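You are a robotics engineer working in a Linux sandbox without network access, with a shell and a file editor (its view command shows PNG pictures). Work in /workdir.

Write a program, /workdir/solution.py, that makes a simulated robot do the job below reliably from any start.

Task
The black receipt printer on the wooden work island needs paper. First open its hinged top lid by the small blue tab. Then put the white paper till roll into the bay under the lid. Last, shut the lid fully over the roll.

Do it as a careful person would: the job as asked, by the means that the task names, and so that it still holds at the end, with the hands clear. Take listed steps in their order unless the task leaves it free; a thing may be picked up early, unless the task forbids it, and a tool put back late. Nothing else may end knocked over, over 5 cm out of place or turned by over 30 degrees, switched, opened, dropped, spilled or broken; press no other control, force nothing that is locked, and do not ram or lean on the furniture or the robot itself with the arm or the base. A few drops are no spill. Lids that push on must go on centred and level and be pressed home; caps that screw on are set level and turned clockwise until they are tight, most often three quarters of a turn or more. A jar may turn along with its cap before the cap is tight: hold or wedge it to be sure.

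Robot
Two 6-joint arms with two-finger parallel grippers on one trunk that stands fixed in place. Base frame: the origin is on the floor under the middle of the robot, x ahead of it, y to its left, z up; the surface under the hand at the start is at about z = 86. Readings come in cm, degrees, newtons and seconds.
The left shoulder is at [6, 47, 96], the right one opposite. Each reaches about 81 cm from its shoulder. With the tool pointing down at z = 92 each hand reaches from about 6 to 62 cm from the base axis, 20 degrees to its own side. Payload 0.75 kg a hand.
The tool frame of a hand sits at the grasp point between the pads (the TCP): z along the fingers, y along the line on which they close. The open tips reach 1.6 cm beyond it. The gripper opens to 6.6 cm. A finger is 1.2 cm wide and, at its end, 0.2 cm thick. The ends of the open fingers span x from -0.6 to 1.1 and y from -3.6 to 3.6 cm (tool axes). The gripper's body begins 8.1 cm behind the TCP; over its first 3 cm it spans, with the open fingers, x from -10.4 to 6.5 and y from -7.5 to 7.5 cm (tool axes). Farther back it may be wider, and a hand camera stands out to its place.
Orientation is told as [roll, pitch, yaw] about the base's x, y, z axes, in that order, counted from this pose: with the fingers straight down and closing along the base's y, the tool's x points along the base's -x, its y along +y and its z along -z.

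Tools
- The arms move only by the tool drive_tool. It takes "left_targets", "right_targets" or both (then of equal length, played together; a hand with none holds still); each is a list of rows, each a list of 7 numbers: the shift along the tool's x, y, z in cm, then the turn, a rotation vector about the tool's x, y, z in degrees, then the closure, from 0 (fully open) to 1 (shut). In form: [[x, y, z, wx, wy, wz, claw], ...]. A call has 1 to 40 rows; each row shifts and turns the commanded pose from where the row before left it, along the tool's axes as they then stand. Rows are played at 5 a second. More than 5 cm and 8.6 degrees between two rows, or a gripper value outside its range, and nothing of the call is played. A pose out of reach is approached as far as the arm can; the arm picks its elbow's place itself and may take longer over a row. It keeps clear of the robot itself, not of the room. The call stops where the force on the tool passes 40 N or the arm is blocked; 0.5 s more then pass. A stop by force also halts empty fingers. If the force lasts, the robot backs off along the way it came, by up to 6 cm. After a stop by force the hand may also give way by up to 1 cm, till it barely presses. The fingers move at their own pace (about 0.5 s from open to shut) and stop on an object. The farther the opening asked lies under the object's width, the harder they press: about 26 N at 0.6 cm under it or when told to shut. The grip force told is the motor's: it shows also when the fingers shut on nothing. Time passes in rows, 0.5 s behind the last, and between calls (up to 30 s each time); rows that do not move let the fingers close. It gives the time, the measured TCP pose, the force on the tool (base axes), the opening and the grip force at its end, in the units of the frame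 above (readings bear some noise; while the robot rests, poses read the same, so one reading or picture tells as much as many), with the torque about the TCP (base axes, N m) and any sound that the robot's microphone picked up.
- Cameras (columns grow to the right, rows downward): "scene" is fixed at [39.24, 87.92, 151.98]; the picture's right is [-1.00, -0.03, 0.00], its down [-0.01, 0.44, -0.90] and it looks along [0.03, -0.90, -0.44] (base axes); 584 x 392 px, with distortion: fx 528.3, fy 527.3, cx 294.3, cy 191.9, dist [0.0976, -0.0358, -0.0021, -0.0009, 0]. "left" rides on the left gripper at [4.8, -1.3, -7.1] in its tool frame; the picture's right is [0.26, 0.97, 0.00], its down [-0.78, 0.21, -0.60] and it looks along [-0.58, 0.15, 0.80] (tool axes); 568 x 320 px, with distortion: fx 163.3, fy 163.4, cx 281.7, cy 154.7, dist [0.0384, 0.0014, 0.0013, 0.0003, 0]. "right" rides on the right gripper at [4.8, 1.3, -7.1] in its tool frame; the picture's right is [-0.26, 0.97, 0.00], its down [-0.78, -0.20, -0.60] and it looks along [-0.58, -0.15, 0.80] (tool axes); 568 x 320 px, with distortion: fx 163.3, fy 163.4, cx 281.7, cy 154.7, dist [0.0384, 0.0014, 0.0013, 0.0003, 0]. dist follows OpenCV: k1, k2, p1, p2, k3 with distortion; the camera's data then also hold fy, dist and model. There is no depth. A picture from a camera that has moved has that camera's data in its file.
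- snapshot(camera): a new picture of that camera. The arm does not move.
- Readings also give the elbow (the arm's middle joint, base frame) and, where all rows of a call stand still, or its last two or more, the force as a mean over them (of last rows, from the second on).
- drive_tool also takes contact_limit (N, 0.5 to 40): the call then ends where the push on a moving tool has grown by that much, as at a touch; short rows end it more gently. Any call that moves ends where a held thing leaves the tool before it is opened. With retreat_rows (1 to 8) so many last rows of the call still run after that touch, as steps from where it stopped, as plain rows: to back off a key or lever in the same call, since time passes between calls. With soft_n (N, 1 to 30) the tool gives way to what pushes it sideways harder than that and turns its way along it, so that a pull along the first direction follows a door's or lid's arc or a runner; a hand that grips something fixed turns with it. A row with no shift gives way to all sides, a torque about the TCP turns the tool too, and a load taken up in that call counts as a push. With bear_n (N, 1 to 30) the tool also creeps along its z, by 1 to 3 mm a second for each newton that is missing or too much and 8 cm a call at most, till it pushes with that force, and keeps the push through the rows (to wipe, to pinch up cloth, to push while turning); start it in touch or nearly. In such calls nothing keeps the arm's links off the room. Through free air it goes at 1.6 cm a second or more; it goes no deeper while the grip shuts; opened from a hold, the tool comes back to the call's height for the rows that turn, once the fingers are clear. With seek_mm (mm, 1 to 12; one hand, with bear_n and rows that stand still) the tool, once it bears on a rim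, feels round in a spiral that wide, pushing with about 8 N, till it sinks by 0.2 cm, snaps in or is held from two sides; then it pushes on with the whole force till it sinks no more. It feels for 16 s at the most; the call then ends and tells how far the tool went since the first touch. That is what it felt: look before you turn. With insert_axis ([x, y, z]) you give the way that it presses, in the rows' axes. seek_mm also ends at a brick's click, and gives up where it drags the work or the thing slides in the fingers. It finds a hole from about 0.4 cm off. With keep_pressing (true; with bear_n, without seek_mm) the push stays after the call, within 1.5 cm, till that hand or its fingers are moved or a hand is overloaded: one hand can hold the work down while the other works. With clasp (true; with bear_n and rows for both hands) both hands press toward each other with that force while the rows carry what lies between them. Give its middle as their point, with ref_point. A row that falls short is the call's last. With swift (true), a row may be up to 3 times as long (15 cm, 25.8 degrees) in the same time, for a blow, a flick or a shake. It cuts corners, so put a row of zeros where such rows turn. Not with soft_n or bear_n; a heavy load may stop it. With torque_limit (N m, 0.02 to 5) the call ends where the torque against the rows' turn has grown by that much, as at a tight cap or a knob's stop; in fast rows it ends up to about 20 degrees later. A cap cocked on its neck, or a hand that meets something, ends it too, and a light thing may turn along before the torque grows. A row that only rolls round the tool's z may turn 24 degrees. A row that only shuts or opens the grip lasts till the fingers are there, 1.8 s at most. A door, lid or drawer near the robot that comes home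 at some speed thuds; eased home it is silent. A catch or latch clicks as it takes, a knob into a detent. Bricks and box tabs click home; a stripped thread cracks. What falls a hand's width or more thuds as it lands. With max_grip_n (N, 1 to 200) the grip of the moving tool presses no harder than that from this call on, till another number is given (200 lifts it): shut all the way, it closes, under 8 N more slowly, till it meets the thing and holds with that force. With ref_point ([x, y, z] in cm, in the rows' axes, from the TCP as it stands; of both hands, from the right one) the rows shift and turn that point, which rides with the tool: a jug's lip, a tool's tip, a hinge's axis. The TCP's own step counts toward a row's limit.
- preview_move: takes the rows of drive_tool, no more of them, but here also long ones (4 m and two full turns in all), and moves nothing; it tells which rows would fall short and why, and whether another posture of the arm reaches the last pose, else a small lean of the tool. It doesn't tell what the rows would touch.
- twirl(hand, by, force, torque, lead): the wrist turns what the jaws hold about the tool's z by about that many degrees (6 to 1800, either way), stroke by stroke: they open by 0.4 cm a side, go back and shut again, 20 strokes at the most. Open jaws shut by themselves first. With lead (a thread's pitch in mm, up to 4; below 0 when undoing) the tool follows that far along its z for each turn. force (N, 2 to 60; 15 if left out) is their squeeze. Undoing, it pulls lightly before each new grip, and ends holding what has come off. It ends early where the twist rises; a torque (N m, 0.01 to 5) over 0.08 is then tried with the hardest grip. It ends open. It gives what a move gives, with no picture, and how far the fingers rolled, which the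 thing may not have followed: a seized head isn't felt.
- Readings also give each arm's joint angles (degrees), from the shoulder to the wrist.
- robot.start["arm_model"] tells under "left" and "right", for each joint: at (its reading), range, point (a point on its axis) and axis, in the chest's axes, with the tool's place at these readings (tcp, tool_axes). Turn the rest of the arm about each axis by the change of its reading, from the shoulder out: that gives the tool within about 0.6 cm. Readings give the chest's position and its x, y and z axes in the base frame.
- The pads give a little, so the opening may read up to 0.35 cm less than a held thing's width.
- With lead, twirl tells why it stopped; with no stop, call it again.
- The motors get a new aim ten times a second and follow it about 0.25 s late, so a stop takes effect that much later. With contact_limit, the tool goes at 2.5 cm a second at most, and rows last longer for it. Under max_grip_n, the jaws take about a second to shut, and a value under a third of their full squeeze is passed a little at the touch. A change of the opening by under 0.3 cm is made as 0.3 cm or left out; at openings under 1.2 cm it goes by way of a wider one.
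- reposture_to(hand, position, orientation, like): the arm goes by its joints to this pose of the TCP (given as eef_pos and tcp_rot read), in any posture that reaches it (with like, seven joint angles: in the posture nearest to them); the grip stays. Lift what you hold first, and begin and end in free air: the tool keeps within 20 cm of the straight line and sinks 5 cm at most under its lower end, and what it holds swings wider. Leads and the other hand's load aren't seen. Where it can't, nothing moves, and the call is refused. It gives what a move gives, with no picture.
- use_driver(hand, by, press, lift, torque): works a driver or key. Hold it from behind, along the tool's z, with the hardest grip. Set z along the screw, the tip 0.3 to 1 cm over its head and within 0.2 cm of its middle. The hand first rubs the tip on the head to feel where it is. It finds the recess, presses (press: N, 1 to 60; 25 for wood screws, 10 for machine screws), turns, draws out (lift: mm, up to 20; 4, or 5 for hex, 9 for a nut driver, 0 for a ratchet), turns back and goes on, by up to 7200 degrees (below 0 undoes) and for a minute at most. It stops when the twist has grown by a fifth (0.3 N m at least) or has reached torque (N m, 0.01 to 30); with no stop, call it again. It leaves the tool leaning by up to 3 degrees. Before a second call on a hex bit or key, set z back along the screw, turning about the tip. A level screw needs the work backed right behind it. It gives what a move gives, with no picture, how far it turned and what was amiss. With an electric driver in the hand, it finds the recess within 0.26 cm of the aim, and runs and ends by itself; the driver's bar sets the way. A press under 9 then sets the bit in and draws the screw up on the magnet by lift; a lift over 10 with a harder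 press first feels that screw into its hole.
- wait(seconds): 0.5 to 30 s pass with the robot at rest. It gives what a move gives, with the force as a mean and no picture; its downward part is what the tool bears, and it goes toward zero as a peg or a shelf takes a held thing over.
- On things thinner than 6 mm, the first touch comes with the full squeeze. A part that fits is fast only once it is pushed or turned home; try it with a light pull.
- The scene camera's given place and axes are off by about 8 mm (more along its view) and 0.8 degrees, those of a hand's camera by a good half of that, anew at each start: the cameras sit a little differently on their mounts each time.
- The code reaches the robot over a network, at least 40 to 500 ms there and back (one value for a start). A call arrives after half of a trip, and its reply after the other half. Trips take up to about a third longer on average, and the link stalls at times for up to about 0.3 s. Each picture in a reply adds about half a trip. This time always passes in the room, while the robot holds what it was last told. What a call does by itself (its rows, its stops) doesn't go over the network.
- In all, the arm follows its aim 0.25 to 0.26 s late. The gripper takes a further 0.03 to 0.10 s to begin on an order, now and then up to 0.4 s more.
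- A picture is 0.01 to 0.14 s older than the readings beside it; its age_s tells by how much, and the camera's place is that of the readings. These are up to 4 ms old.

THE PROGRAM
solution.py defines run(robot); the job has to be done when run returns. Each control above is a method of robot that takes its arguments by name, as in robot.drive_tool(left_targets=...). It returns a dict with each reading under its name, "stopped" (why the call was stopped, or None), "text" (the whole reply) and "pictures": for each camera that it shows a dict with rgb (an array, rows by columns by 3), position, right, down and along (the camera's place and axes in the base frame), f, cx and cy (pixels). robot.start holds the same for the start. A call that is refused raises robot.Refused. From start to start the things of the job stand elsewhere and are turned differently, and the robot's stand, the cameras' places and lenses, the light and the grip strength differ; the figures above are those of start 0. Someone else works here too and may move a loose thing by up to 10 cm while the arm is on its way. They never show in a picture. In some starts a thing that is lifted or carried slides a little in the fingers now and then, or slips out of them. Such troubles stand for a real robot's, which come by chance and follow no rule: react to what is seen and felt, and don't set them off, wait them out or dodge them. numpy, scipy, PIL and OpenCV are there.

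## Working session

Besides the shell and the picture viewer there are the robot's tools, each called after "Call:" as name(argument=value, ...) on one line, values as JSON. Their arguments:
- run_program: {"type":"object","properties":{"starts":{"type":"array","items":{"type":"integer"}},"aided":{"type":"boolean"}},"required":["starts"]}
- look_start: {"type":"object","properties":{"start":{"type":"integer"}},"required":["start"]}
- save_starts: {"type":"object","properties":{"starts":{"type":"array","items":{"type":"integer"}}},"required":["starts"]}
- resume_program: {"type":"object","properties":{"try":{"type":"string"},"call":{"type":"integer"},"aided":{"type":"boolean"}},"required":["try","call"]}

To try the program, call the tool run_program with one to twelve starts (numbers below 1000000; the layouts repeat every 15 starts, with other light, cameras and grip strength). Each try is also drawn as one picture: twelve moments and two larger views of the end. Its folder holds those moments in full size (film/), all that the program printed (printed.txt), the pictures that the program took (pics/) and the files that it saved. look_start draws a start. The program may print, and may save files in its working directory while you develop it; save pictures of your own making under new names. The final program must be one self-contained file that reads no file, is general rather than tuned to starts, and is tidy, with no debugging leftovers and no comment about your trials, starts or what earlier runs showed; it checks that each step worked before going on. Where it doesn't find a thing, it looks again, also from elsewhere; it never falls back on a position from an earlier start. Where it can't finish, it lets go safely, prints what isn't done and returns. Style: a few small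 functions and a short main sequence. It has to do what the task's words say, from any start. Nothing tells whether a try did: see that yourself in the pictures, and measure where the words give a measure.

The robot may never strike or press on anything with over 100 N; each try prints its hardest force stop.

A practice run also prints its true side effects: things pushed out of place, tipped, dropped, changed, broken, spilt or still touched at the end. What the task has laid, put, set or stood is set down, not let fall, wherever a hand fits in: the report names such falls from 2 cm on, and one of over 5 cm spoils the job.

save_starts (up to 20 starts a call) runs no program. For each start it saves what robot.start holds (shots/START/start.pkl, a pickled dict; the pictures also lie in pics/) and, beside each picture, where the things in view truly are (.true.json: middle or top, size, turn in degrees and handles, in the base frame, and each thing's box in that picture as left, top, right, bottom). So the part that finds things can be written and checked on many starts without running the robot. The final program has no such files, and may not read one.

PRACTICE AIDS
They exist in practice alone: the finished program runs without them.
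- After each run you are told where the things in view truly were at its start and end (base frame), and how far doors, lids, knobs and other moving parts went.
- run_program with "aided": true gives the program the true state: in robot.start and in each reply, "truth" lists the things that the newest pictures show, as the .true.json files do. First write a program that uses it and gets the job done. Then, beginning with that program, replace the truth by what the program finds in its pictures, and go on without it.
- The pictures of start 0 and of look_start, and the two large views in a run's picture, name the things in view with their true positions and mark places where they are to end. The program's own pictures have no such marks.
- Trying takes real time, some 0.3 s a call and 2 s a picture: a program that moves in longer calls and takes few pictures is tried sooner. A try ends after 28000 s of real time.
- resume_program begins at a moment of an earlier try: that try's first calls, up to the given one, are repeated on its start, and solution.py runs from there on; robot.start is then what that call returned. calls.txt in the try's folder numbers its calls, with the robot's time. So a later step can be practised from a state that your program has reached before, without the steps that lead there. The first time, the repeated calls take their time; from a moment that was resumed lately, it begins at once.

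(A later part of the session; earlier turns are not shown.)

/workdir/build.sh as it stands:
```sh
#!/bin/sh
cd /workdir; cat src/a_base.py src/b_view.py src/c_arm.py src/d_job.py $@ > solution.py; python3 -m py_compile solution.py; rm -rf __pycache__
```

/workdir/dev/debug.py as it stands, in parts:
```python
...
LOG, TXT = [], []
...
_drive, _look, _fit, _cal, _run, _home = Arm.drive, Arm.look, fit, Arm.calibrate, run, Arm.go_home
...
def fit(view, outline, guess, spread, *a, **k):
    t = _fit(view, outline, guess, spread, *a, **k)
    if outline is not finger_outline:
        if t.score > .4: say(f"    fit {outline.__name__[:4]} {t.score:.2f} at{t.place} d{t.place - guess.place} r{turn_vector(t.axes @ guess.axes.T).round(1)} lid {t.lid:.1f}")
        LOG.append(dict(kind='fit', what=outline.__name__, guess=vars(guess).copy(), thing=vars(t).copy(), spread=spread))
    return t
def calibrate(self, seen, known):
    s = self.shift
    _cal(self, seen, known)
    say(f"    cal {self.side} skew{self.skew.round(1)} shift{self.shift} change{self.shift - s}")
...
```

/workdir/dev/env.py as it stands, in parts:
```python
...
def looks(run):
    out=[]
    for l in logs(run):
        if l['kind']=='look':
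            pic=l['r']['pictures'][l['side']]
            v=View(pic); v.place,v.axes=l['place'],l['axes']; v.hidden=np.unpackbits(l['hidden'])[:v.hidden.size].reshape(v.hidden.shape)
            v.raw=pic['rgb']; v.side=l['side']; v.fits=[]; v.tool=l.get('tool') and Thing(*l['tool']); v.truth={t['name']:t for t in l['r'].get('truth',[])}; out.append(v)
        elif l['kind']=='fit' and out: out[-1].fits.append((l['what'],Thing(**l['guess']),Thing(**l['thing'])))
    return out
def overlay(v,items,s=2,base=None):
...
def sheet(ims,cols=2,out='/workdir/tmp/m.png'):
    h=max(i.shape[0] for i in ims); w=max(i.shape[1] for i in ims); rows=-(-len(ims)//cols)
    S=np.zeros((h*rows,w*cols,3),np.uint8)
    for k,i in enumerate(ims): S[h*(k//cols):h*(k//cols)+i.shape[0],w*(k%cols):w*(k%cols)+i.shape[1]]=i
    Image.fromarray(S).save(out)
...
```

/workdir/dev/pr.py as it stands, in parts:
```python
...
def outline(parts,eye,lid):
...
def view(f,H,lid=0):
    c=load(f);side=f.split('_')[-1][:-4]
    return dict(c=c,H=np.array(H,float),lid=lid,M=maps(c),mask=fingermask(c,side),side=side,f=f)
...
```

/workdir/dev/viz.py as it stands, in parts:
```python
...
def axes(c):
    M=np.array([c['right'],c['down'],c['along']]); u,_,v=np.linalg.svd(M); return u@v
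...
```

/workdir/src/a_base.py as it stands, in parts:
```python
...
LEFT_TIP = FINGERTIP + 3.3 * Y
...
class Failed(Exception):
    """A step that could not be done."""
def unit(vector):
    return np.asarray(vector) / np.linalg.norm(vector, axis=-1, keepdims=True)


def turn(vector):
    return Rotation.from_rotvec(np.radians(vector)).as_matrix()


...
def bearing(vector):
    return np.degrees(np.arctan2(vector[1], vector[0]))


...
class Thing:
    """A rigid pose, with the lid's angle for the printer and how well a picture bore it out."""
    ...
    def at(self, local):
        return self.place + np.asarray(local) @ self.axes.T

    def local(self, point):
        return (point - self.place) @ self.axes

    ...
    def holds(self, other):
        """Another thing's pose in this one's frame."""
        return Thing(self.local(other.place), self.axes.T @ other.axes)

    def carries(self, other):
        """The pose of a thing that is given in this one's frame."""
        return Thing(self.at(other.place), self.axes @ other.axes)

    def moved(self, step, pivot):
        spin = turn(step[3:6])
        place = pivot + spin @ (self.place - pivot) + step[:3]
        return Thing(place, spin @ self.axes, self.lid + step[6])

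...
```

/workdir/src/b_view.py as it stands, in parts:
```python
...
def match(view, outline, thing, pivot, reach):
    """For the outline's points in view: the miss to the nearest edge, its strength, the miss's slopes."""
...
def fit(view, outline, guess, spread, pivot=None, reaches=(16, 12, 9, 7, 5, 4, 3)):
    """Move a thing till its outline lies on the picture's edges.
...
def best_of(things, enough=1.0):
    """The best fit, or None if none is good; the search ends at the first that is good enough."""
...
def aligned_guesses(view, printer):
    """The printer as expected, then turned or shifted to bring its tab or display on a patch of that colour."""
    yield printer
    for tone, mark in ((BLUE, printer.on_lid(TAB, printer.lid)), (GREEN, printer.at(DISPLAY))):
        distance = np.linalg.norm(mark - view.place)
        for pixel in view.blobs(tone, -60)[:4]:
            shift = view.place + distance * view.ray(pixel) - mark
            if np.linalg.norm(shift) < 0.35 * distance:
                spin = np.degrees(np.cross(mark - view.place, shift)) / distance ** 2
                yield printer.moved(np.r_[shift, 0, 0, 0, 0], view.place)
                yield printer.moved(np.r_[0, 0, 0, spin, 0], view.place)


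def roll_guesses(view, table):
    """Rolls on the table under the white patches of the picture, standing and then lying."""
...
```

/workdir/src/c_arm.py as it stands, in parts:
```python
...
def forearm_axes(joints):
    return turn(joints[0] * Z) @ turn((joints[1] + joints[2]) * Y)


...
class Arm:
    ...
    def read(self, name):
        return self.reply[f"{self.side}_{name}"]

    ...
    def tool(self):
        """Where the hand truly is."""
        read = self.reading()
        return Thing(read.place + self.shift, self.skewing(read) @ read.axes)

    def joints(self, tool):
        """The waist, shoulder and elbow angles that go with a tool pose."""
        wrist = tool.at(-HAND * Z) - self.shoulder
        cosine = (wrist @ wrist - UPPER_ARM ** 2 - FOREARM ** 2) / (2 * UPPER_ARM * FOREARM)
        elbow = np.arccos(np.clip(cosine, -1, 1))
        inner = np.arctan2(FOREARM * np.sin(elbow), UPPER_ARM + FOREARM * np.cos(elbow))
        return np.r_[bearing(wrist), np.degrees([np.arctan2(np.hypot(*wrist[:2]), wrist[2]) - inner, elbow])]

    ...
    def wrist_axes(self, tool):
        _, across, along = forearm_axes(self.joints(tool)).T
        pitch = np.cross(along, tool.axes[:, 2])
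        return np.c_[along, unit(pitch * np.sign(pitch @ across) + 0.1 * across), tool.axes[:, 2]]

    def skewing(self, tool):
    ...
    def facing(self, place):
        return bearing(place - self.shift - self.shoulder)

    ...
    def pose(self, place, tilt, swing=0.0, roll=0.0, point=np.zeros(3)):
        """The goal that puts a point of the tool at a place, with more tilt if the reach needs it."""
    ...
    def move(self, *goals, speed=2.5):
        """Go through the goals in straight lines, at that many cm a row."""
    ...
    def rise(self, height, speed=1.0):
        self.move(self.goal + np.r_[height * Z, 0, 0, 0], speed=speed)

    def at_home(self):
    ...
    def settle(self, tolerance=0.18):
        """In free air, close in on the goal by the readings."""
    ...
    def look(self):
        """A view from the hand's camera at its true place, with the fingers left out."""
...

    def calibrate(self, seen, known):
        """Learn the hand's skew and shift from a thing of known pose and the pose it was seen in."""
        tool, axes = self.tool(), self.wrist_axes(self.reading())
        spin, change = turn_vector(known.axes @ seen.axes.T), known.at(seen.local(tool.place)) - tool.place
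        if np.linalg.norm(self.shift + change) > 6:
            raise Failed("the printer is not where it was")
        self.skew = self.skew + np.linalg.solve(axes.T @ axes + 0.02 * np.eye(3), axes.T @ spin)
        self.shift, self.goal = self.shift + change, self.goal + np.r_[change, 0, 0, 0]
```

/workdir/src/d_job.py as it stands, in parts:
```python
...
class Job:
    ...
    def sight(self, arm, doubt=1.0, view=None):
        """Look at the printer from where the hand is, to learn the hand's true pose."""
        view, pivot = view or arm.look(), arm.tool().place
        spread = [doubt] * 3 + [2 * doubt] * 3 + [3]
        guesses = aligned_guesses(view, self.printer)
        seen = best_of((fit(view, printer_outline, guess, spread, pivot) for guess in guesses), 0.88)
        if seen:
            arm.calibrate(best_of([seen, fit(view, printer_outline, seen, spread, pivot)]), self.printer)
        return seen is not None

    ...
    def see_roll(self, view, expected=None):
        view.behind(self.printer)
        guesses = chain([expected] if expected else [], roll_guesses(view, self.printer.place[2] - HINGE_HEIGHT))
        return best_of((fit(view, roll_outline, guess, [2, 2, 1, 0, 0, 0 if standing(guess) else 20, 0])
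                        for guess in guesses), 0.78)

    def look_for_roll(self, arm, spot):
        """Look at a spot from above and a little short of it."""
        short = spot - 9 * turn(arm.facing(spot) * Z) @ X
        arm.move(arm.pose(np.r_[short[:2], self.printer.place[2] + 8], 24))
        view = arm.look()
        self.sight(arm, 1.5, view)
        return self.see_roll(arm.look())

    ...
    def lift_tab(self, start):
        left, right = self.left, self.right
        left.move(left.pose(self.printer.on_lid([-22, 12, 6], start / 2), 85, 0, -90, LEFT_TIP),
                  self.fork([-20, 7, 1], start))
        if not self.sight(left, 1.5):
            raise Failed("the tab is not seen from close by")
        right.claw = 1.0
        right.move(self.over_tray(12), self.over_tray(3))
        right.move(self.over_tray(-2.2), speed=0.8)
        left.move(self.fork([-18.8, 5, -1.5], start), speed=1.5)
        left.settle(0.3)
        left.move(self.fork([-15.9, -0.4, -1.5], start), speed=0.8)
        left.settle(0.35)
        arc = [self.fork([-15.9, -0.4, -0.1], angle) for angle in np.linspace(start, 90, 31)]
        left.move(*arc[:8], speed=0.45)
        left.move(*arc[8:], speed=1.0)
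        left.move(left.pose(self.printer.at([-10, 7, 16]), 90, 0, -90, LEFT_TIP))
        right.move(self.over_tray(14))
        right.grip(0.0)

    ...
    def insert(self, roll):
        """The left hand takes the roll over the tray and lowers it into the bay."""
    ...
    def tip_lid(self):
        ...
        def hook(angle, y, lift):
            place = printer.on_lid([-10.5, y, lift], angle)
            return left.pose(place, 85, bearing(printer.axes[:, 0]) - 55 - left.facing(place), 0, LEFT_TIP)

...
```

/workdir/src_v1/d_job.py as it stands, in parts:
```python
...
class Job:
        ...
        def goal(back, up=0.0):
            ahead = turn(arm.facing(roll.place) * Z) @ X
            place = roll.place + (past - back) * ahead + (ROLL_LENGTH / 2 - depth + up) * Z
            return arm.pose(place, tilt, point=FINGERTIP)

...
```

```bash
cd /workdir && cat > dev/lg.py <<'E'
"""Condensed log: lg.py run t0 t1"""
import sys,glob,re
t0,t1=(float(x) for x in (sys.argv[2:4]+['0','1e9'][len(sys.argv[2:4]):])); t=0; fits=[]
def flush():
    if fits and t0<=t<=t1: print(max(fits,key=lambda l:float(l.split()[2])).rstrip()[:150],f'({len(fits)})')
    fits.clear()
for l in open(glob.glob(f'/workdir/runs/{sys.argv[1]}')[0]+'/log.txt'):
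    m=re.match(r'[lr] t([\d.]+)',l)
    if l.startswith('    fit'): fits.append(l); continue
    flush()
    if m: t=float(m[1])
    if t0<=t<=t1: print(re.sub(r' +',' ',re.sub(r'lens\[.*?\] [\d.]+','',l)).rstrip()[:170])
flush()
E
python3 dev/lg.py 015_start5 108 220
```

```text
l t110.4 n22 goal[ 40.1 1.7 104.2 0. 24. 0. ] err[-0.12 0.19 -0.37] F[-14. 16. -7.] o6.6 q[64. 7. 66.]
 look left #12 lid:95.0[71.3, 5.8, 103.1] roll:[46.5, -5.0, 88.8]0
    fit prin 0.88 at[68.16  5.3  96.2 ] d[-0.36  0.27  1.5 ] r[ 0.3 -1.3  0.7] lid 93.0 (7)
 cal left skew[4.2 2.9 3.9] shift[-0.49 -0.09 0.81] change[1.74 1.62 0.61]
 look left #13 lid:95.0[71.3, 5.8, 103.1] roll:[46.5, -5.0, 88.8]0
    fit roll 0.70 at[45.61 -4.68 90.07] d[0.01 0.04 0.47] r[-0.  0. -0.] lid 0.0 (9)
l t115.7 n4 goal[ 43. -1.3 102.7 0. 35. 0. ] err[-0.09 0.28 -0.78] F[-1. 3. 4.] o6.6 q[68. 5. 49.]
 look left #14 lid:95.0[71.3, 5.8, 103.1] roll:[46.5, -5.0, 88.8]0
    fit roll 0.70 at[45.81 -4.39 90.24] d[0.2  0.29 0.17] r[-0.  0. -0.] lid 0.0 (12)
l t119.6 n4 goal[43.2 -1. 97.9 0. 35. 0. ] err[ 0.07 -0.26 0.17] F[ 1. -4. 6.] o6.6 q[73. 5. 41.]
 look left #15 lid:95.0[71.3, 5.8, 103.1] roll:[46.5, -5.0, 88.8]0
    fit roll 0.71 at[46.04 -4.37 90.17] d[ 0.23  0.02 -0.07] r[-0. -0. -0.] lid 0.0 (2)
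l t123.5 n5 goal[43.4 -1. 92.8 0. 35. 0. ] err[-0.14 -0. -0.09] F[ 1. -4. 6.] o6.6 q[79. 5. 32.]
 look left #16 lid:95.0[71.3, 5.8, 103.1] roll:[46.5, -5.0, 88.8]0
    fit roll 0.79 at[46.42 -4.36 90.11] d[ 0.38  0.01 -0.06] r[-0. -0. -0.] lid 0.0 (1)
l t125.5 n2 goal[44.4 -1.8 92.8 0. 35. 0. ] err[-0.03 0.12 -0.11] F[-13. 16. -1.] o6.6 q[75. 5. 33.]
l t127.9 n7 goal[46.3 -4.2 92.8 0. 35. 0. ] err[ 0.13 -0.04 0.09] F[-16. 19. -2.] o6.6 q[63. 5. 38.]
l t129.7 n3 goal[46.3 -4.2 92.8 0. 35. 0. ] err[ 0.24 -0.12 0.12] F[-2. 1. 2.] o6.08 q[63. 5. 38.]
l t131.9 n6 goal[46.3 -4.2 96.3 0. 35. 0. ] err[ 0.09 0.03 -0.82] F[ -0. 0. -11.] o6.08 q[60. 5. 44.]
l t135.0 n11 goal[ 48.4 5. 102.7 -15.1 35. 0. ] err[ 0.02 -0.2 -0.68] F[ 20. -16. 1.] o6.08 q[70. 18. 49.]
 look left #17 lid:95.0[71.3, 5.8, 103.1] roll:[48.8, 4.2, 97.8]1
    fit prin 0.84 at[70.32  6.75 96.51] d[0.56 0.22 0.35] r[-0.7  0.1  0.2] lid 93.0 (3)
 cal left skew[4.7 3.3 4. ] shift[-1.07 -0.29 0.42] change[-0.57 -0.2 -0.39]
l t139.4 n13 goal[ 62.1 5.5 102.3 -15.1 43.5 0. ] err[-0.11 -0.18 -0.26] F[-29. 17. -9.] o6.08 q[30. 21. 55.]
l t140.6 n1 goal[ 62.1 5.5 102.3 -15.1 43.5 0. ] err[ 0.05 -0.01 -0.08] F[-29. 16. -8.] o6.08 q[30. 20. 56.]
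 look left #18 lid:95.0[71.3, 5.8, 103.1] roll:[63.5, 4.6, 98.3]8
    fit prin 0.91 at[69.63  6.42 96.6 ] d[-0.13 -0.11  0.45] r[ 1.   0.9 -0.5] lid 96.1 (3)
 cal left skew[4.5 1.9 3.8] shift[-1.02 -0.14 -0.14] change[ 0.05 0.14 -0.56]
l t144.1 n9 goal[ 62.2 5.5 97.6 -15.1 42. 0. ] err[ 0.14 0.15 -0.63] F[ 8. -5. 4.] o6.08 q[32. 20. 54.]
l t145.4 n2 goal[ 62.2 5.5 97.6 -15.1 42. 0. ] err[ 0.14 -0.07 0.06] F[-21. 13. -4.] o6.08 q[30. 20. 55.]
 look left #19 lid:95.0[71.3, 5.8, 103.1] roll:[63.5, 4.4, 94.4]6
    fit roll 0.69 at[62.71  5.02 95.3 ] d[-0.01 -0.06  0.08] r[-0.3  0.1 -0. ] lid 0.0 (1)
l t148.3 n6 goal[ 62.3 5.4 94.6 -15.1 39. 0. ] err[-0.13 -0.12 0.48] F[-30. 18. -6.] o6.08 q[30. 19. 55.]
l t150.8 n7 goal[ 62.3 5.4 93.3 -15.1 39. 0. ] err[ 0.13 -0.12 0.96] F[ 31. -18. 5.] o6.08 q[32. 19. 53.]
l t152.5 n3 goal[ 62.3 5.4 93.3 -15.1 39. 0. ] err[0.27 0.08 1.01] F[ 31. -18. 4.] o6.58 q[33. 19. 52.]
l t156.2 n13 goal[ 62.3 5.4 102.3 -15.1 39. 0. ] err[-1.23 0.83 0.18] F[-6. 2. -5.] o6.6 q[16. 18. 69.]
l t158.3 n6 goal[ 54.8 11.6 104.2 0. 24. 0. ] err[ 0.18 -0.29 0.37] F[ 27. -16. 7.] o6.6 q[40. 6. 75.]
 look left #20 lid:95.0[71.2, 5.8, 103.1] roll:[63.5, 4.4, 90.3]1
    fit prin 0.82 at[69.51  6.15 95.59] d[-0.16 -2.72  0.61] r[-1.1 -1.9  0.6] lid 96.0 (9)
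 cal left skew[4.2 4.1 4.2] shift[-0.4 0.21 1.02] change[0.62 0.35 1.15]
 look left #21 lid:95.0[71.2, 5.8, 103.1] roll:[63.5, 4.4, 90.3]1
    fit roll 0.78 at[62.52  5.32 91.6 ] d[-1.41  1.05  2.  ] r[-0.  0.  0.] lid 0.0 (1)
l t162.6 nhome goal[ 29.6 47.2 117. 0. 0. 0. ] err[ 0.63 -0.16 -0.49] F[12. -1. 8.] o6.6 q[ 90. 0. 109.]
 scene #22 lid:95.0[71.2, 5.8, 103.1] roll:[63.5, 4.4, 90.3]1
    fit prin 0.79 at[69.72  6.47 96.16] d[-0.04 -0.05 -0.  ] r[ 0.  -0.  -0.1] lid 93.1 (6)
l t168.6 n20 goal[ 55.6 19.3 108.2 -25. 45. 0. ] err[-0.28 0.24 0.19] F[-15. 6. -4.] o6.6 q[81. 35. 45.]
 look left #23 lid:95.0[71.2, 5.8, 103.1] roll:[63.5, 4.4, 90.3]1
    fit prin 0.78 at[70.11  6.82 96.56] d[-0.01 -0.02 -0.  ] r[ 0.1 -0.3  0.4] lid 95.8 (4)
 cal left skew[4.9 2.9 4.1] shift[-1.16 -0.37 0.38] change[-0.76 -0.58 -0.64]
l t172.2 n9 goal[ 64.3 18.4 107.2 -30.7 85. 0. ] err[-0.08 0.08 0.21] F[-18. 4. 0.] o6.6 q[ 76. 109. 47.]
 look left #24 lid:95.0[71.2, 5.8, 103.1] roll:[63.5, 4.4, 90.3]1
l t176.3 n11 goal[ 69.8 10.6 106.9 -27. 85. 0. ] err[0.63 1.41 0.74] F[-25. 14. 0.] o6.6 q[38. 90. 40.]
l t180.1 n14 goal[ 60.6 10.5 105.8 -23.5 85. 0. ] err[1.44 1.73 0.07] F[23. -2. -3.] o6.6 q[ 80. 120. 39.]
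l t183.3 n11 goal[ 57.4 20.9 103.1 -30.2 85. 0. ] err[ 0.27 -0.06 -0.13] F[17. -4. -6.] o6.6 q[100. 122. 53.]
l t186.9 nhome goal[ 28.8 46.6 116.4 0. 0. 0. ] err[ 0.44 -0.1 -0.94] F[ 2. -1. -6.] o6.6 q[ 91. 0. 109.]
 scene #25 lid:45.9[65.9, 4.7, 101.1] roll:[64.1, 3.6, 90.3]1
    fit prin 0.80 at[70.57  4.53 96.16] d[ 0.84 -1.94 -0.  ] r[ 0.   0.  -9.4] lid 44.9 (6)
l t192.4 n18 goal[ 52.6 19.5 110.2 0. 28. 0. ] err[-0.12 -0.1 0.12] F[-17. 10. -8.] o6.6 q[63. 6. 68.]
 look left #26 lid:45.9[65.9, 4.7, 101.1] roll:[64.1, 3.6, 90.3]1
    fit prin 0.77 at[70.12  3.85 95.37] d[-0.44 -0.68 -0.79] r[ 0.3 -0.2 -0.2] lid 47.1 (4)
 cal left skew[4.6 3.3 3.8] shift[-0.6 0.35 1.31] change[0.56 0.73 0.93]
l t197.0 n13 goal[ 65.6 9. 110. -14.4 55.2 0. ] err[-0.14 0.04 0.22] F[-29. 14. -10.] o0.0 q[32. 25. 47.]
l t202.4 n22 goal[56.6 8.5 98.9 -0. 35. 0. ] err[0.24 0.09 1.37] F[-14. 12. 1.] o0.0 q[62. 6. 43.]
l t204.1 n4 goal[56.6 8.5 98.2 -0. 35. 0. ] err[ 0.3 -0.02 1.98] F[ 3. -1. 14.] o0.0 q[62. 5. 43.]
l t205.7 n3 goal[56.6 8.5 97.5 -0. 35. 0. ] err[ 0.36 -0.04 2.22] F[ 4. -2. 16.] o0.0 q[63. 5. 42.] ['heard: click']
l t207.8 n6 goal[ 56.6 8.5 106.7 -0. 35. 0. ] err[-0.01 0.2 0.04] F[-23. 16. -8.] o0.0 q[47. 6. 60.]
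l t209.8 n3 goal[ 56.6 8.5 106.7 -0. 35. 0. ] err[0.05 0.12 0.02] F[-15. 10. -6.] o6.6 q[47. 6. 59.]
l t212.0 nhome goal[ 29.4 47.4 117.3 0. 0. 0. ] err[ 0.63 -0.15 -0.54] F[12. -1. 9.] o6.6 q[ 90. 0. 109.]
 scene #27 lid:-0.0[63.5, 5.2, 95.5] roll:[64.1, 3.6, 90.3]1
    fit prin 0.75 at[70.57  4.34 96.16] d[ 0.01 -0.19 -0.  ] r[ 0.  -0.  -0.5] lid -0.4 (5)
```

View /workdir/runs/015_start5/film.png

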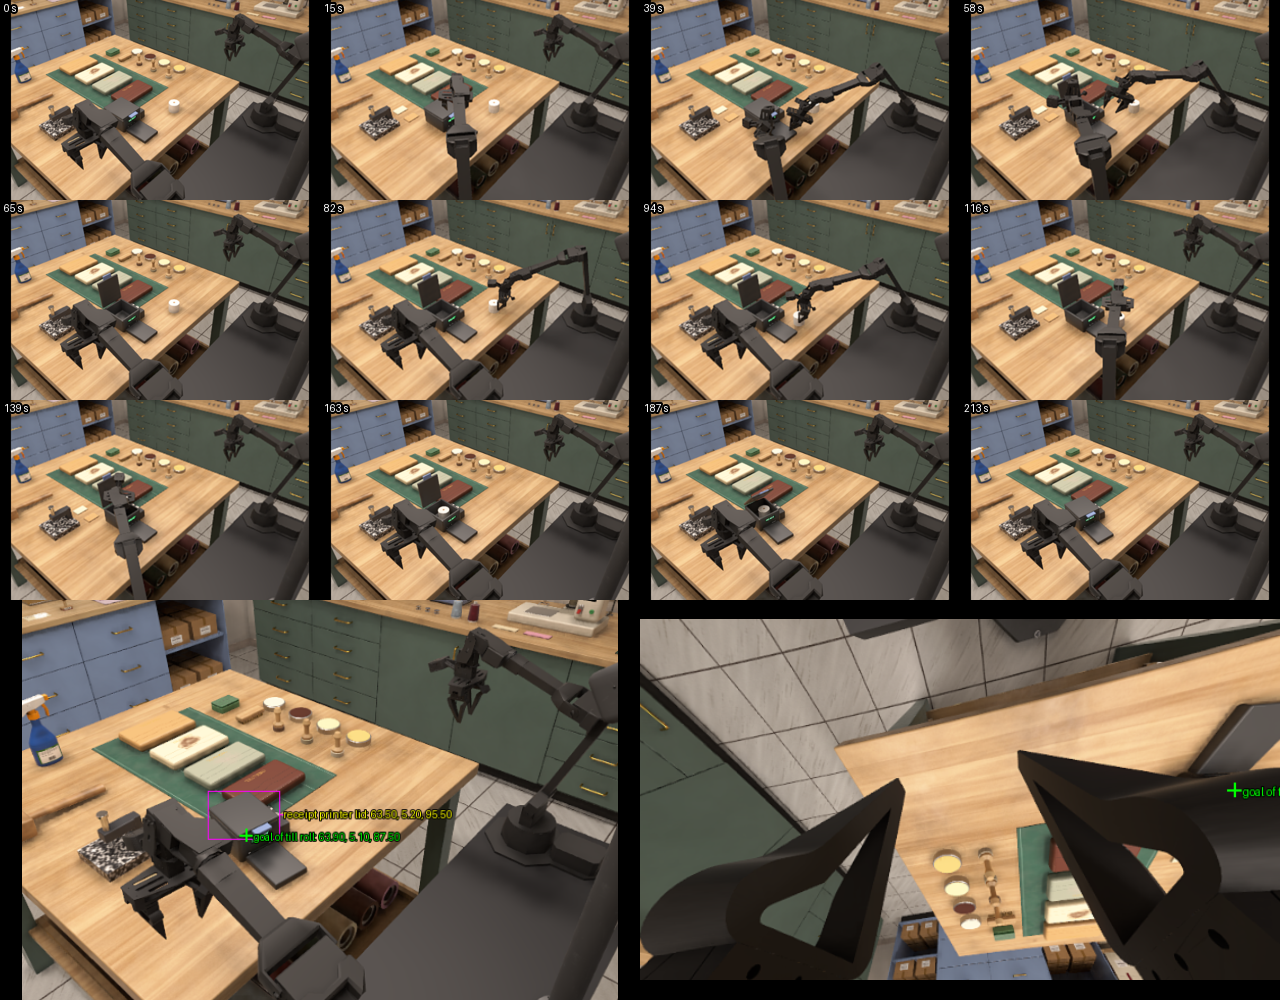

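```bash
cd /workdir && cat > dev/sh.py <<'E'
"""sh.py run:i,j,... [run:...]  overlays of logged looks"""
import sys; sys.path.insert(0,'/workdir/dev')
from env import *
ims=[]; s=float(os.environ.get('S',1.5))
for a in sys.argv[1:]:
    run,idx=a.split(':'); V=looks(run)
    for i in map(int,idx.split(',')):
        v=V[i]; it=[]
        for w in {f[0] for f in v.fits}:
            f=max((f for f in v.fits if f[0]==w),key=lambda f:f[2].score); it.append((globals()[w],f[1] if f[2].score<.45 and 0 else f[2]))
            print(run,i,w,[round(float(g[2].score),2) for g in v.fits if g[0]==w][:12])
        ims.append(overlay(v,it,s=s))
sheet(ims,int(os.environ.get('C',2)))
E
python3 dev/sh.py 015_start5:17,18,23,24; python3 dev/lg.py 015_start1 150 180; python3 dev/lg.py 015_start13 108 135
```

```text
015_start5 17 roll_outline [0.58]
015_start5 17 printer_outline [0.84, 0.36, 0.35, 0.84]
015_start5 18 roll_outline [0.81]
015_start5 18 printer_outline [0.91, 0.9]
015_start5 23 printer_outline [0.76, 0.77, 0.74, 0.78]
015_start5 24 printer_outline [0.15]
l t154.3 n17 goal[ 51.4 17.5 106.9 -25. 45. 0. ] err[-0.07 0.17 -0.34] F[-13. 7. -4.] o6.61 q[86. 28. 49.]
 look left #23 lid:92.2[65.9, 5.8, 103.2] roll:[58.5, 4.3, 90.3]1
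    fit prin 0.79 at[64.43  3.26 94.43] d[-0.61 -0.86 -0.43] r[-0.1  0.7 -0.7] lid 93.0 (8)
 cal left skew[-1.9 -1.7 -3.5] shift[ 0.13 -1.18 0.56] change[0.31 0.69 0.3 ]
l t158.6 n12 goal[ 59.7 16.3 105.9 -29.4 85. 0. ] err[ 0.03 -0.07 -0.02] F[-16. 3. -0.] o6.61 q[ 91. 107. 43.]
 look left #24 lid:92.2[65.9, 5.8, 103.2] roll:[58.5, 4.3, 90.3]1
    fit prin 0.83 at[63.7   3.27 95.51] d[-1.34 -0.85  0.65] r[-2.3  0.4 -2.3] lid 91.0 (4)
 cal left skew[-1.9 1.3 -2. ] shift[ 0.88 -0.93 0.39] change[ 0.75 0.24 -0.17]
l t162.2 n11 goal[ 65. 8.2 105.7 -25.2 85. 0. ] err[-0.24 0.01 0.04] F[-20. 9. 0.] o6.61 q[ 67. 102. 38.]
l t166.0 n14 goal[ 56.1 8.5 104.5 -21.2 85. 0. ] err[-0.04 -0.02 0.4 ] F[17. -9. -2.] o6.61 q[ 94. 122. 39.]
l t169.0 n11 goal[ 53.3 18.9 101.8 -28.3 85. 0. ] err[ 0.2 -0. 0.43] F[14. -6. -5.] o6.61 q[112. 118. 54.]
l t172.3 nhome goal[ 30.9 46.1 116.4 0. 0. 0. ] err[ 0.38 -0.12 -0.94] F[-0. -1. -9.] o6.61 q[ 92. 0. 108.]
 scene #25 lid:41.9[59.7, 6.0, 100.7] roll:[58.5, 4.3, 90.3]1
    fit prin 0.81 at[64.95  3.98 94.86] d[-0.09 -0.15  0.  ] r[-0.  -0.  -0.9] lid 42.0 (1)
l t176.9 n17 goal[ 45.4 16.8 108.9 0. 28. 0. ] err[-0.27 0.22 -0.32] F[-12. 9. -6.] o6.61 q[84. -2. 62.]
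 look left #26 lid:41.9[59.7, 6.0, 100.7] roll:[58.5, 4.3, 90.3]1
    fit prin 0.82 at[65.59  5.09 93.67] d[ 0.44 -0.37 -0.23] r[ 1.5  1.6 -0.7] lid 42.9 (6)
 cal left skew[-1.7 -0.7 -2.8] shift[-0.29 -1.92 0.7 ] change[-1.17 -0.99 0.31]
l t108.9 n7 goal[ 47.9 12. 103. 0. 24. 0. ] err[0.17 0.12 0.53] F[ 23. -17. 7.] o6.6 q[56. 0. 72.]
 look left #14 lid:94.3[66.1, 5.8, 103.2] roll:[59.0, 4.7, 90.3]1
    fit prin 0.81 at[62.27  6.33 95.17] d[-0.31  0.96 -0.53] r[-0.5  0.4  3.4] lid 95.4 (13)
 cal left skew[-0.4 -0.2 3.7] shift[-2.86 0.36 0.55] change[0.64 0.14 0.22]
 look left #15 lid:94.3[66.1, 5.8, 103.2] roll:[59.0, 4.7, 90.3]1
    fit roll 0.80 at[55.93  5.48 90.26] d[-1.25  1.03  1.82] r[-0. -0. -0.] lid 0.0 (1)
l t111.9 nhome goal[ 27.1 47.4 116.6 0. 0. 0. ] err[ 0.7 -0.13 -0.52] F[12. -0. 8.] o6.6 q[ 90. 0. 109.]
 scene #16 lid:94.3[66.1, 5.8, 103.2] roll:[59.0, 4.7, 90.3]1
    fit prin 0.82 at[62.61  6.34 94.99] d[-0.   -0.01  0.  ] r[-0. -0. -0.] lid 94.1 (1)
l t116.1 n17 goal[ 48.8 19.5 107. -25. 45. 0. ] err[-0.42 0.38 -0.05] F[-14. 6. -3.] o6.6 q[88. 31. 48.]
 look left #17 lid:94.3[66.1, 5.8, 103.2] roll:[59.0, 4.7, 90.3]1
    fit prin 0.78 at[62.61  5.95 95.16] d[ 0.18  0.12 -0.33] r[1.2 0.  0.8] lid 94.4 (6)
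 cal left skew[-0.1 0. 3.9] shift[-2.81 0.75 0.45] change[ 0.05 0.39 -0.1 ]
l t119.3 n10 goal[ 57.6 18.4 106.1 -29.2 85. 0. ] err[-0.37 -0. -0.02] F[-15. 3. 1.] o6.6 q[ 91. 109. 44.]
l t120.1 n1 goal[ 57.6 18.4 106.1 -29.2 85. 0. ] err[-0.09 0.04 0.26] F[-16. 4. 0.] o6.6 q[ 90. 110. 44.]
 look left #18 lid:94.3[66.1, 5.8, 103.2] roll:[59.0, 4.7, 90.3]1
    fit prin 0.86 at[63.01  6.3  95.94] d[ 0.41 -0.04  0.96] r[-1.4 -0.6  0. ] lid 93.8 (4)
 cal left skew[1.5 0.8 3.1] shift[-3.1 0.53 -0.16] change[-0.3 -0.22 -0.61]
l t123.3 n11 goal[ 63. 10.4 105.7 -25.8 85. 0. ] err[-0.13 0.02 0.21] F[-20. 10. -1.] o6.6 q[ 63. 103. 36.]
l t126.7 n14 goal[ 53.6 10.6 104.7 -21.7 85. 0. ] err[0.14 0.3 0.34] F[18. -8. -4.] o6.6 q[ 92. 123. 38.]
l t129.7 n11 goal[ 50.6 21. 101.9 -28.7 85. 0. ] err[-0.05 0.08 0.4 ] F[16. -5. -6.] o6.6 q[111. 121. 53.]
l t132.9 nhome goal[ 26.9 47.5 115.8 0. 0. 0. ] err[ 0.43 -0.17 -0.93] F[ 1. -0. -8.] o6.6 q[ 91. 0. 109.]
 scene #19 lid:48.1[60.3, 5.9, 101.3] roll:[59.0, 4.7, 90.3]1
    fit prin 0.84 at[62.6   6.34 94.99] d[-0.01 -0.   -0.  ] r[-0.   0.   0.1] lid 48.1 (1)
```

View /workdir/tmp/m.png

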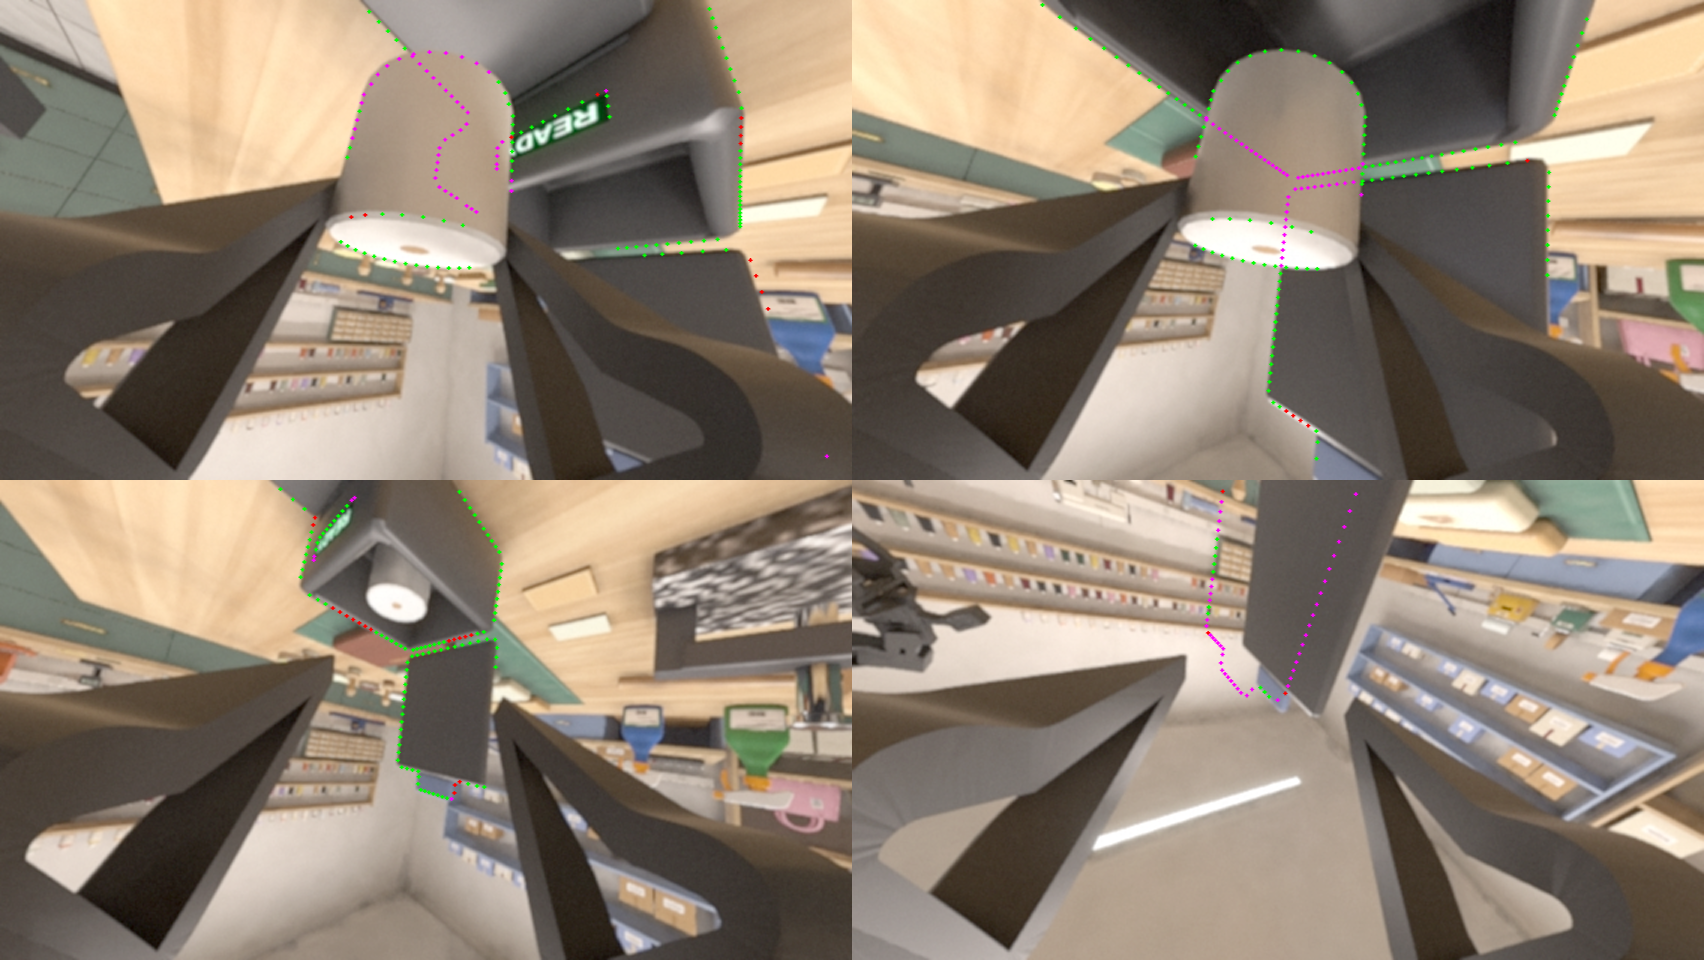

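```bash
cd /workdir && python3 - <<'E'
p='src/c_arm.py'; s=open(p).read()
s=s.replace('''        _, across, along = forearm_axes(self.joints(tool)).T
        pitch = np.cross(along, tool.axes[:, 2])
        return np.c_[along, unit(pitch * np.sign(pitch @ across) + 0.1 * across), tool.axes[:, 2]]
''','''        """The axes of the three wrist joints at a tool pose, in the posture nearest to the present one."""
        _, across, along = forearm_axes(self.joints(tool)).T
        pitch, present = np.cross(along, tool.axes[:, 2]), turn(-self.read("joint angles")[4] * along) @ across
        return np.c_[along, unit(pitch * np.sign(pitch @ present) + 0.1 * present), tool.axes[:, 2]]
''')
s=s.replace('''        self.move(self.goal + np.r_[height * Z, 0, 0, 0], speed=speed)
''','''        swing, tilt, roll = self.goal[3:]
        self.move(self.pose(self.goal[:3] + height * Z, tilt, swing, roll), speed=speed)
''')
s=s.replace('''    def calibrate(self, seen, known):
        """Learn the hand's skew and shift from a thing of known pose and the pose it was seen in."""
''','''    def calibrate(self, view, seen, known):
        """Learn the hand's skew and shift from a thing of known pose and the pose it had in the view."""
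''')
s=s.replace('''        self.shift, self.goal = self.shift + change, self.goal + np.r_[change, 0, 0, 0]
''','''        self.shift, self.goal = self.shift + change, self.goal + np.r_[change, 0, 0, 0]
        view.place, view.axes = known.at(seen.local(view.place)), view.axes @ seen.axes @ known.axes.T
''')
open(p,'w').write(s)
p='src/b_view.py'; s=open(p).read()
s=s.replace('''                yield printer.moved(np.r_[0, 0, 0, spin, 0], view.place)
''','''                yield printer.moved(np.r_[0, 0, 0, spin, 0], view.place)
    for axis, angle in product(view.axes[:2], (-7, 7)):
        yield printer.moved(np.r_[0, 0, 0, angle * axis, 0], view.place)
''')
s=s.replace('''"""The printer as expected, then turned or shifted to bring its tab or display on a patch of that colour."""''','''"""The printer as expected, then with its tab or display on a patch of that colour, then to all sides."""''')
open(p,'w').write(s)
p='src/d_job.py'; s=open(p).read()
s=s.replace('''            arm.calibrate(best_of([seen, fit(view, printer_outline, seen, spread, pivot)]), self.printer)
''','''            seen = best_of([seen, fit(view, printer_outline, seen, spread, pivot)])
            arm.calibrate(view, seen, self.printer)
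            self.printer.lid = seen.lid
''')
s=s.replace("return self.see_roll(arm.look())","return self.see_roll(view)")
s=s.replace('''        left.settle(0.3)
        self.sight(left)
        left.move(hook(printer.lid, 4.6, 3.2), speed=1.0)''','''        left.settle(0.3)
        if not self.sight(left):
            raise Failed("the lid is not seen from close by")
        left.move(hook(printer.lid, 10.5, -0.7), speed=1.0)
        left.settle(0.3)
        left.move(hook(printer.lid, 4.6, 3.4), speed=1.0)''')
s=s.replace("return left.pose(place, 85, bearing(printer.axes[:, 0]) - 55 - left.facing(place), 0, LEFT_TIP)","return left.pose(place, 80, bearing(printer.axes[:, 0]) - 55 - left.facing(place), 0, LEFT_TIP)")
open(p,'w').write(s)
p='dev/debug.py'; s=open(p).read()
s=s.replace("def calibrate(self, seen, known):","def calibrate(self, view, seen, known):").replace("_cal(self, seen, known)","_cal(self, view, seen, known)")
s=s.replace("""        LOG.append(dict(kind='fit', what=outline.__name__, guess""","""        LOG.append(dict(kind='fit', what=outline.__name__, cam=(view.place, view.axes), guess""")
open(p,'w').write(s)
p='dev/env.py'; s=open(p).read()
s=s.replace("out[-1].fits.append((l['what'],Thing(**l['guess']),Thing(**l['thing'])))","""
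            v=out[-1]; g,t=Thing(**l['guess']),Thing(**l['thing'])
            if 'cam' in l:
                a,b=Thing(l['cam'][0],l['cam'][1].T),Thing(v.place,v.axes.T)
                g,t=(replace(u,**{k:x for k,x in vars(b.carries(a.holds(u))).items() if k in('place','axes')}) for u in (g,t))
            v.fits.append((l['what'],g,t))""")
open(p,'w').write(s)
E
./build.sh dev/debug.py
```

```text
(no output)
```

Call:
run_program(starts=[0,2,3,5,10,12], aided=true)

```text
start 0: the program ran to its end; ended at 422 s after 230 calls; force stops 2, the hardest at 40 N; side effects: receipt printer was pushed out of place; picture: runs/016_start0/film.png
truly, at the start (base frame, cm): receipt printer lid middle [57.6, 0.9, 95.5], turned to -0.0 degrees (shut 0.0, open 95.0); till roll middle [52.1, -17.6, 88.8], turned 99.0 degrees; receipt print button middle [55.4, -7.7, 91.9], slid to -0.0 (shut 0.0, open 0.3); receipt printer middle [51.2, -1.1, 90.4], turned -90.0 degrees
truly, at the end (base frame, cm): receipt printer lid middle [56.3, 16.4, 95.2], turned to -0.0 degrees (shut 0.0, open 95.0); till roll middle [57.5, 15.3, 90.0], turned 148.0 degrees
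truly, parts that move: receipt printer lid turns from 0 (shut) to 95 (open) degrees: -0 at the start, -0 to 95 on the way, -0 at the end; receipt print button slides from 0 (shut) to 3 (open) mm: -0 at the start, -0 to -0 on the way, -0 at the end; maker stamp slides from 0 (shut) to 16 (open) mm: -0 at the start, -0 to -0 on the way, -0 at the end
load_roll: the roll is not where it was
load_roll: the roll is not where it was
load_roll: the roll is not where it was
load_roll: the roll is not where it was
load_roll: the left arm stopped: stopped in row 5 (left hand): the force on the tool passed its limit at 40 N (the readings are from after the stop); the commanded pose is now the measured one
While clearing up: the left arm stopped: stopped in row 3 (left hand): the force on the tool passed its limit at 40 N (the readings are from after the stop); the commanded pose is now the measured one
load_roll: the roll is not where it was
load_roll: the roll is not where it was
shut_lid: the left arm stopped: out of reach
shut_lid: the printer is not where it was
shut_lid: the left arm stopped: out of reach
While clearing up: the left arm stopped: out of reach
The roll is in the bay and the lid is shut.

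start 2: the program ran to its end; ended at 372 s after 193 calls; force stops 5, the hardest at 49 N; side effects: receipt printer was pushed out of place; picture: runs/016_start2/film.png
truly, at the start (base frame, cm): receipt printer lid middle [57.6, 5.9, 95.5], turned to -0.0 degrees (shut 0.0, open 95.0); till roll middle [51.4, -23.6, 88.8], turned 62.0 degrees
truly, at the end (base frame, cm): receipt printer lid middle [61.6, 20.0, 102.8], turned to 94.2 degrees (shut 0.0, open 95.0); till roll middle [38.7, 35.8, 88.8], turned 104.0 degrees
truly, parts that move: receipt printer lid turns from 0 (shut) to 95 (open) degrees: -0 at the start, -0 to 94.2 on the way, 94.2 at the end; receipt print button slides from 0 (shut) to 3 (open) mm: -0 at the start, -0 to -0 on the way, -0 at the end; maker stamp slides from 0 (shut) to 16 (open) mm: -0 at the start, -0 to -0 on the way, -0 at the end
load_roll: the roll is not where it was
load_roll: the roll is not where it was
load_roll: the left arm stopped: stopped in row 10 (left hand): the force on the tool passed its limit at 40 N (the readings are from after the stop); the commanded pose is now the measured one
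load_roll: the left arm stopped: stopped in row 3 (left hand): the force on the tool passed its limit at 40 N (the readings are from after the stop); the commanded pose is now the measured one
While clearing up: the left arm stopped: stopped in row 7 (left hand): the force on the tool passed its limit at 40 N (the readings are from after the stop); the commanded pose is now the measured one
load_roll: the roll is not found
load_roll: the left arm stopped: stopped in row 10 (left hand): the held thing left the tool; the commanded pose is now the measured one
load_roll: the left arm stopped: stopped in row 5 (left hand): the held thing left the tool; the commanded pose is now the measured one
load_roll: the roll is not where it was
Not done: the roll is not in the bay, and the lid is not shut.

start 3: the program ran to its end; ended at 297 s after 160 calls; force stops 6, the hardest at 50 N; side effects: till roll is still touched; picture: runs/016_start3/film.png
truly, at the start (base frame, cm): receipt printer lid middle [57.6, 5.9, 95.5], turned to -0.0 degrees (shut 0.0, open 95.0); till roll middle [39.3, -12.2, 88.8], turned 127.0 degrees
truly, at the end (base frame, cm): receipt printer lid middle [65.4, 6.2, 103.1], turned to 94.1 degrees (shut 0.0, open 95.0); till roll middle [58.5, 10.8, 102.2], turned 145.0 degrees; receipt printer middle [50.5, 4.5, 90.4], turned -91.0 degrees; receipt print button middle [54.6, -2.2, 91.9], slid to -0.0 (shut 0.0, open 0.3); leather patch middle [74.0, 15.0, 86.3], turned 90.0 degrees; maker stamp middle [80.0, 32.0, 96.6], slid to -0.0 (shut 0.0, open 1.6); leather patch middle [84.0, 15.0, 86.3], turned 90.0 degrees; stamp guide middle [80.0, 30.5, 91.0], turned 180.0 degrees; clutch bag middle [72.0, -15.0,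 88.0], turned 90.0 degrees; suede clutch middle [90.0, -15.0, 88.0], turned 90.0 degrees
truly, parts that move: receipt printer lid turns from 0 (shut) to 95 (open) degrees: -0 at the start, -0 to 94.1 on the way, 94.1 at the end; receipt print button slides from 0 (shut) to 3 (open) mm: -0 at the start, -0 to -0 on the way, -0 at the end; maker stamp slides from 0 (shut) to 16 (open) mm: -0 at the start, -0 to -0 on the way, -0 at the end
load_roll: the roll is not where it was
load_roll: the roll is not where it was
load_roll: the left arm stopped: stopped in row 4 (left hand): the force on the tool passed its limit at 40 N (the readings are from after the stop); the commanded pose is now the measured one
While clearing up: the left arm stopped: stopped in row 3 (left hand): the force on the tool passed its limit at 40 N (the readings are from after the stop); the commanded pose is now the measured one
load_roll: the left arm stopped: out of reach
load_roll: the left arm stopped: stopped in row 6 (left hand): the arm was blocked; the commanded pose is now the measured one
While clearing up: the left arm stopped: out of reach
load_roll: the roll is not where it was
While clearing up: the left arm stopped: stopped in row 8 (left hand): the arm was blocked; the commanded pose is now the measured one
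load_roll: the left arm stopped: stopped in row 7 (left hand): the arm was blocked; the commanded pose is now the measured one
While clearing up: the left arm stopped: out of reach
load_roll: the left arm stopped: stopped in row 3 (left hand): the force on the tool passed its limit at 50 N (the readings are from after the stop); the commanded pose is now the measured one
While clearing up: the left arm stopped: stopped in row 8 (left hand): the force on the tool passed its limit at 40 N (the readings are from after the stop); the commanded pose is now the measured one
Not done: the roll is not in the bay, and the lid is not shut.

start 5: the program ran to its end; ended at 477 s after 200 calls; force stops 8, the hardest at 40 N; side effects: receipt printer was pushed out of place; till roll is still touched; picture: runs/016_start5/film.png
truly, at the start (base frame, cm): receipt printer lid middle [62.6, 5.9, 95.5], turned to -0.0 degrees (shut 0.0, open 95.0); till roll middle [47.8, -19.8, 88.8], turned 70.0 degrees
truly, at the end (base frame, cm): receipt printer lid middle [66.0, 26.0, 102.8], turned to 94.4 degrees (shut 0.0, open 95.0); till roll middle [29.4, 47.6, 113.8], turned 132.0 degrees
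truly, parts that move: receipt printer lid turns from 0 (shut) to 95 (open) degrees: -0 at the start, -0 to 95 on the way, 94.4 at the end; receipt print button slides from 0 (shut) to 3 (open) mm: -0 at the start, -0 to -0 on the way, -0 at the end; maker stamp slides from 0 (shut) to 16 (open) mm: -0 at the start, -0 to -0 on the way, -0 at the end
load_roll: the left arm stopped: stopped in row 6 (left hand): the force on the tool passed its limit at 40 N (the readings are from after the stop); the commanded pose is now the measured one
While clearing up: the left arm stopped: stopped in row 5 (left hand): the force on the tool passed its limit at 40 N (the readings are from after the stop); the commanded pose is now the measured one
load_roll: the left arm stopped: stopped in row 16 (left hand): the force on the tool passed its limit at 40 N (the readings are from after the stop); the commanded pose is now the measured one
load_roll: the grip missed the roll
load_roll: the left arm stopped: stopped in row 8 (left hand): the arm was blocked; the commanded pose is now the measured one
While clearing up: the left arm stopped: out of reach
load_roll: the left arm stopped: stopped in row 7 (left hand): the arm was blocked; the commanded pose is now the measured one
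While clearing up: the left arm stopped: out of reach
load_roll: the left arm stopped: stopped in row 3 (left hand): the force on the tool passed its limit at 40 N (the readings are from after the stop); the commanded pose is now the measured one
While clearing up: the left arm stopped: stopped in row 3 (left hand): the force on the tool passed its limit at 40 N (the readings are from after the stop); the commanded pose is now the measured one
load_roll: the roll is not where it was
While clearing up: the right arm stopped: stopped in row 4 (right hand): the force on the tool passed its limit at 40 N (the readings are from after the stop); the commanded pose is now the measured one
load_roll: the roll is not where it was
While clearing up: the left arm stopped: stopped in row 20 (left hand): the force on the tool passed its limit at 40 N (the readings are from after the stop); the commanded pose is now the measured one
Not done: the roll is not in the bay, and the lid is not shut.

start 10: the program ran to its end; ended at 196 s after 95 calls; force stops 0; side effects: none; picture: runs/016_start10/film.png
truly, at the start (base frame, cm): receipt printer lid middle [57.6, 15.9, 95.5], turned to -0.0 degrees (shut 0.0, open 95.0); till roll middle [49.4, -16.6, 88.8], turned 7.0 degrees
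truly, at the end (base frame, cm): receipt printer lid middle [57.6, 15.9, 95.5], turned to -0.0 degrees (shut 0.0, open 95.0); till roll middle [58.2, 14.7, 90.3], turned 24.0 degrees; receipt roll bay top [58.0, 15.9, 87.5], turned -91.0 degrees
truly, parts that move: receipt printer lid turns from 0 (shut) to 95 (open) degrees: -0 at the start, -0 to 93 on the way, -0 at the end; receipt print button slides from 0 (shut) to 3 (open) mm: -0 at the start, -0 to -0 on the way, -0 at the end; maker stamp slides from 0 (shut) to 16 (open) mm: -0 at the start, -0 to -0 on the way, -0 at the end
The roll is in the bay and the lid is shut.

start 12: the program ran to its end; ended at 230 s after 115 calls; force stops 0; side effects: none; picture: runs/016_start12/film.png
truly, at the start (base frame, cm): receipt printer lid middle [62.6, 10.9, 95.5], turned to -0.0 degrees (shut 0.0, open 95.0); till roll middle [53.5, -22.0, 88.8], turned 86.0 degrees
truly, at the end (base frame, cm): receipt printer lid middle [70.9, 10.7, 103.2], turned to 93.0 degrees (shut 0.0, open 95.0); till roll middle [44.5, -21.0, 88.8], turned 84.0 degrees
truly, parts that move: receipt printer lid turns from 0 (shut) to 95 (open) degrees: -0 at the start, -0 to 93 on the way, 93 at the end; receipt print button slides from 0 (shut) to 3 (open) mm: -0 at the start, -0 to -0 on the way, -0 at the end; maker stamp slides from 0 (shut) to 16 (open) mm: -0 at the start, -0 to -0 on the way, -0 at the end
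load_roll: the roll is not where it was
load_roll: the roll is not where it was
load_roll: the roll is not where it was
load_roll: the roll is not where it was
load_roll: the roll is not where it was
load_roll: the roll is not where it was
load_roll: the roll is not where it was
load_roll: the roll is not where it was
Not done: the roll is not in the bay, and the lid is not shut.
```

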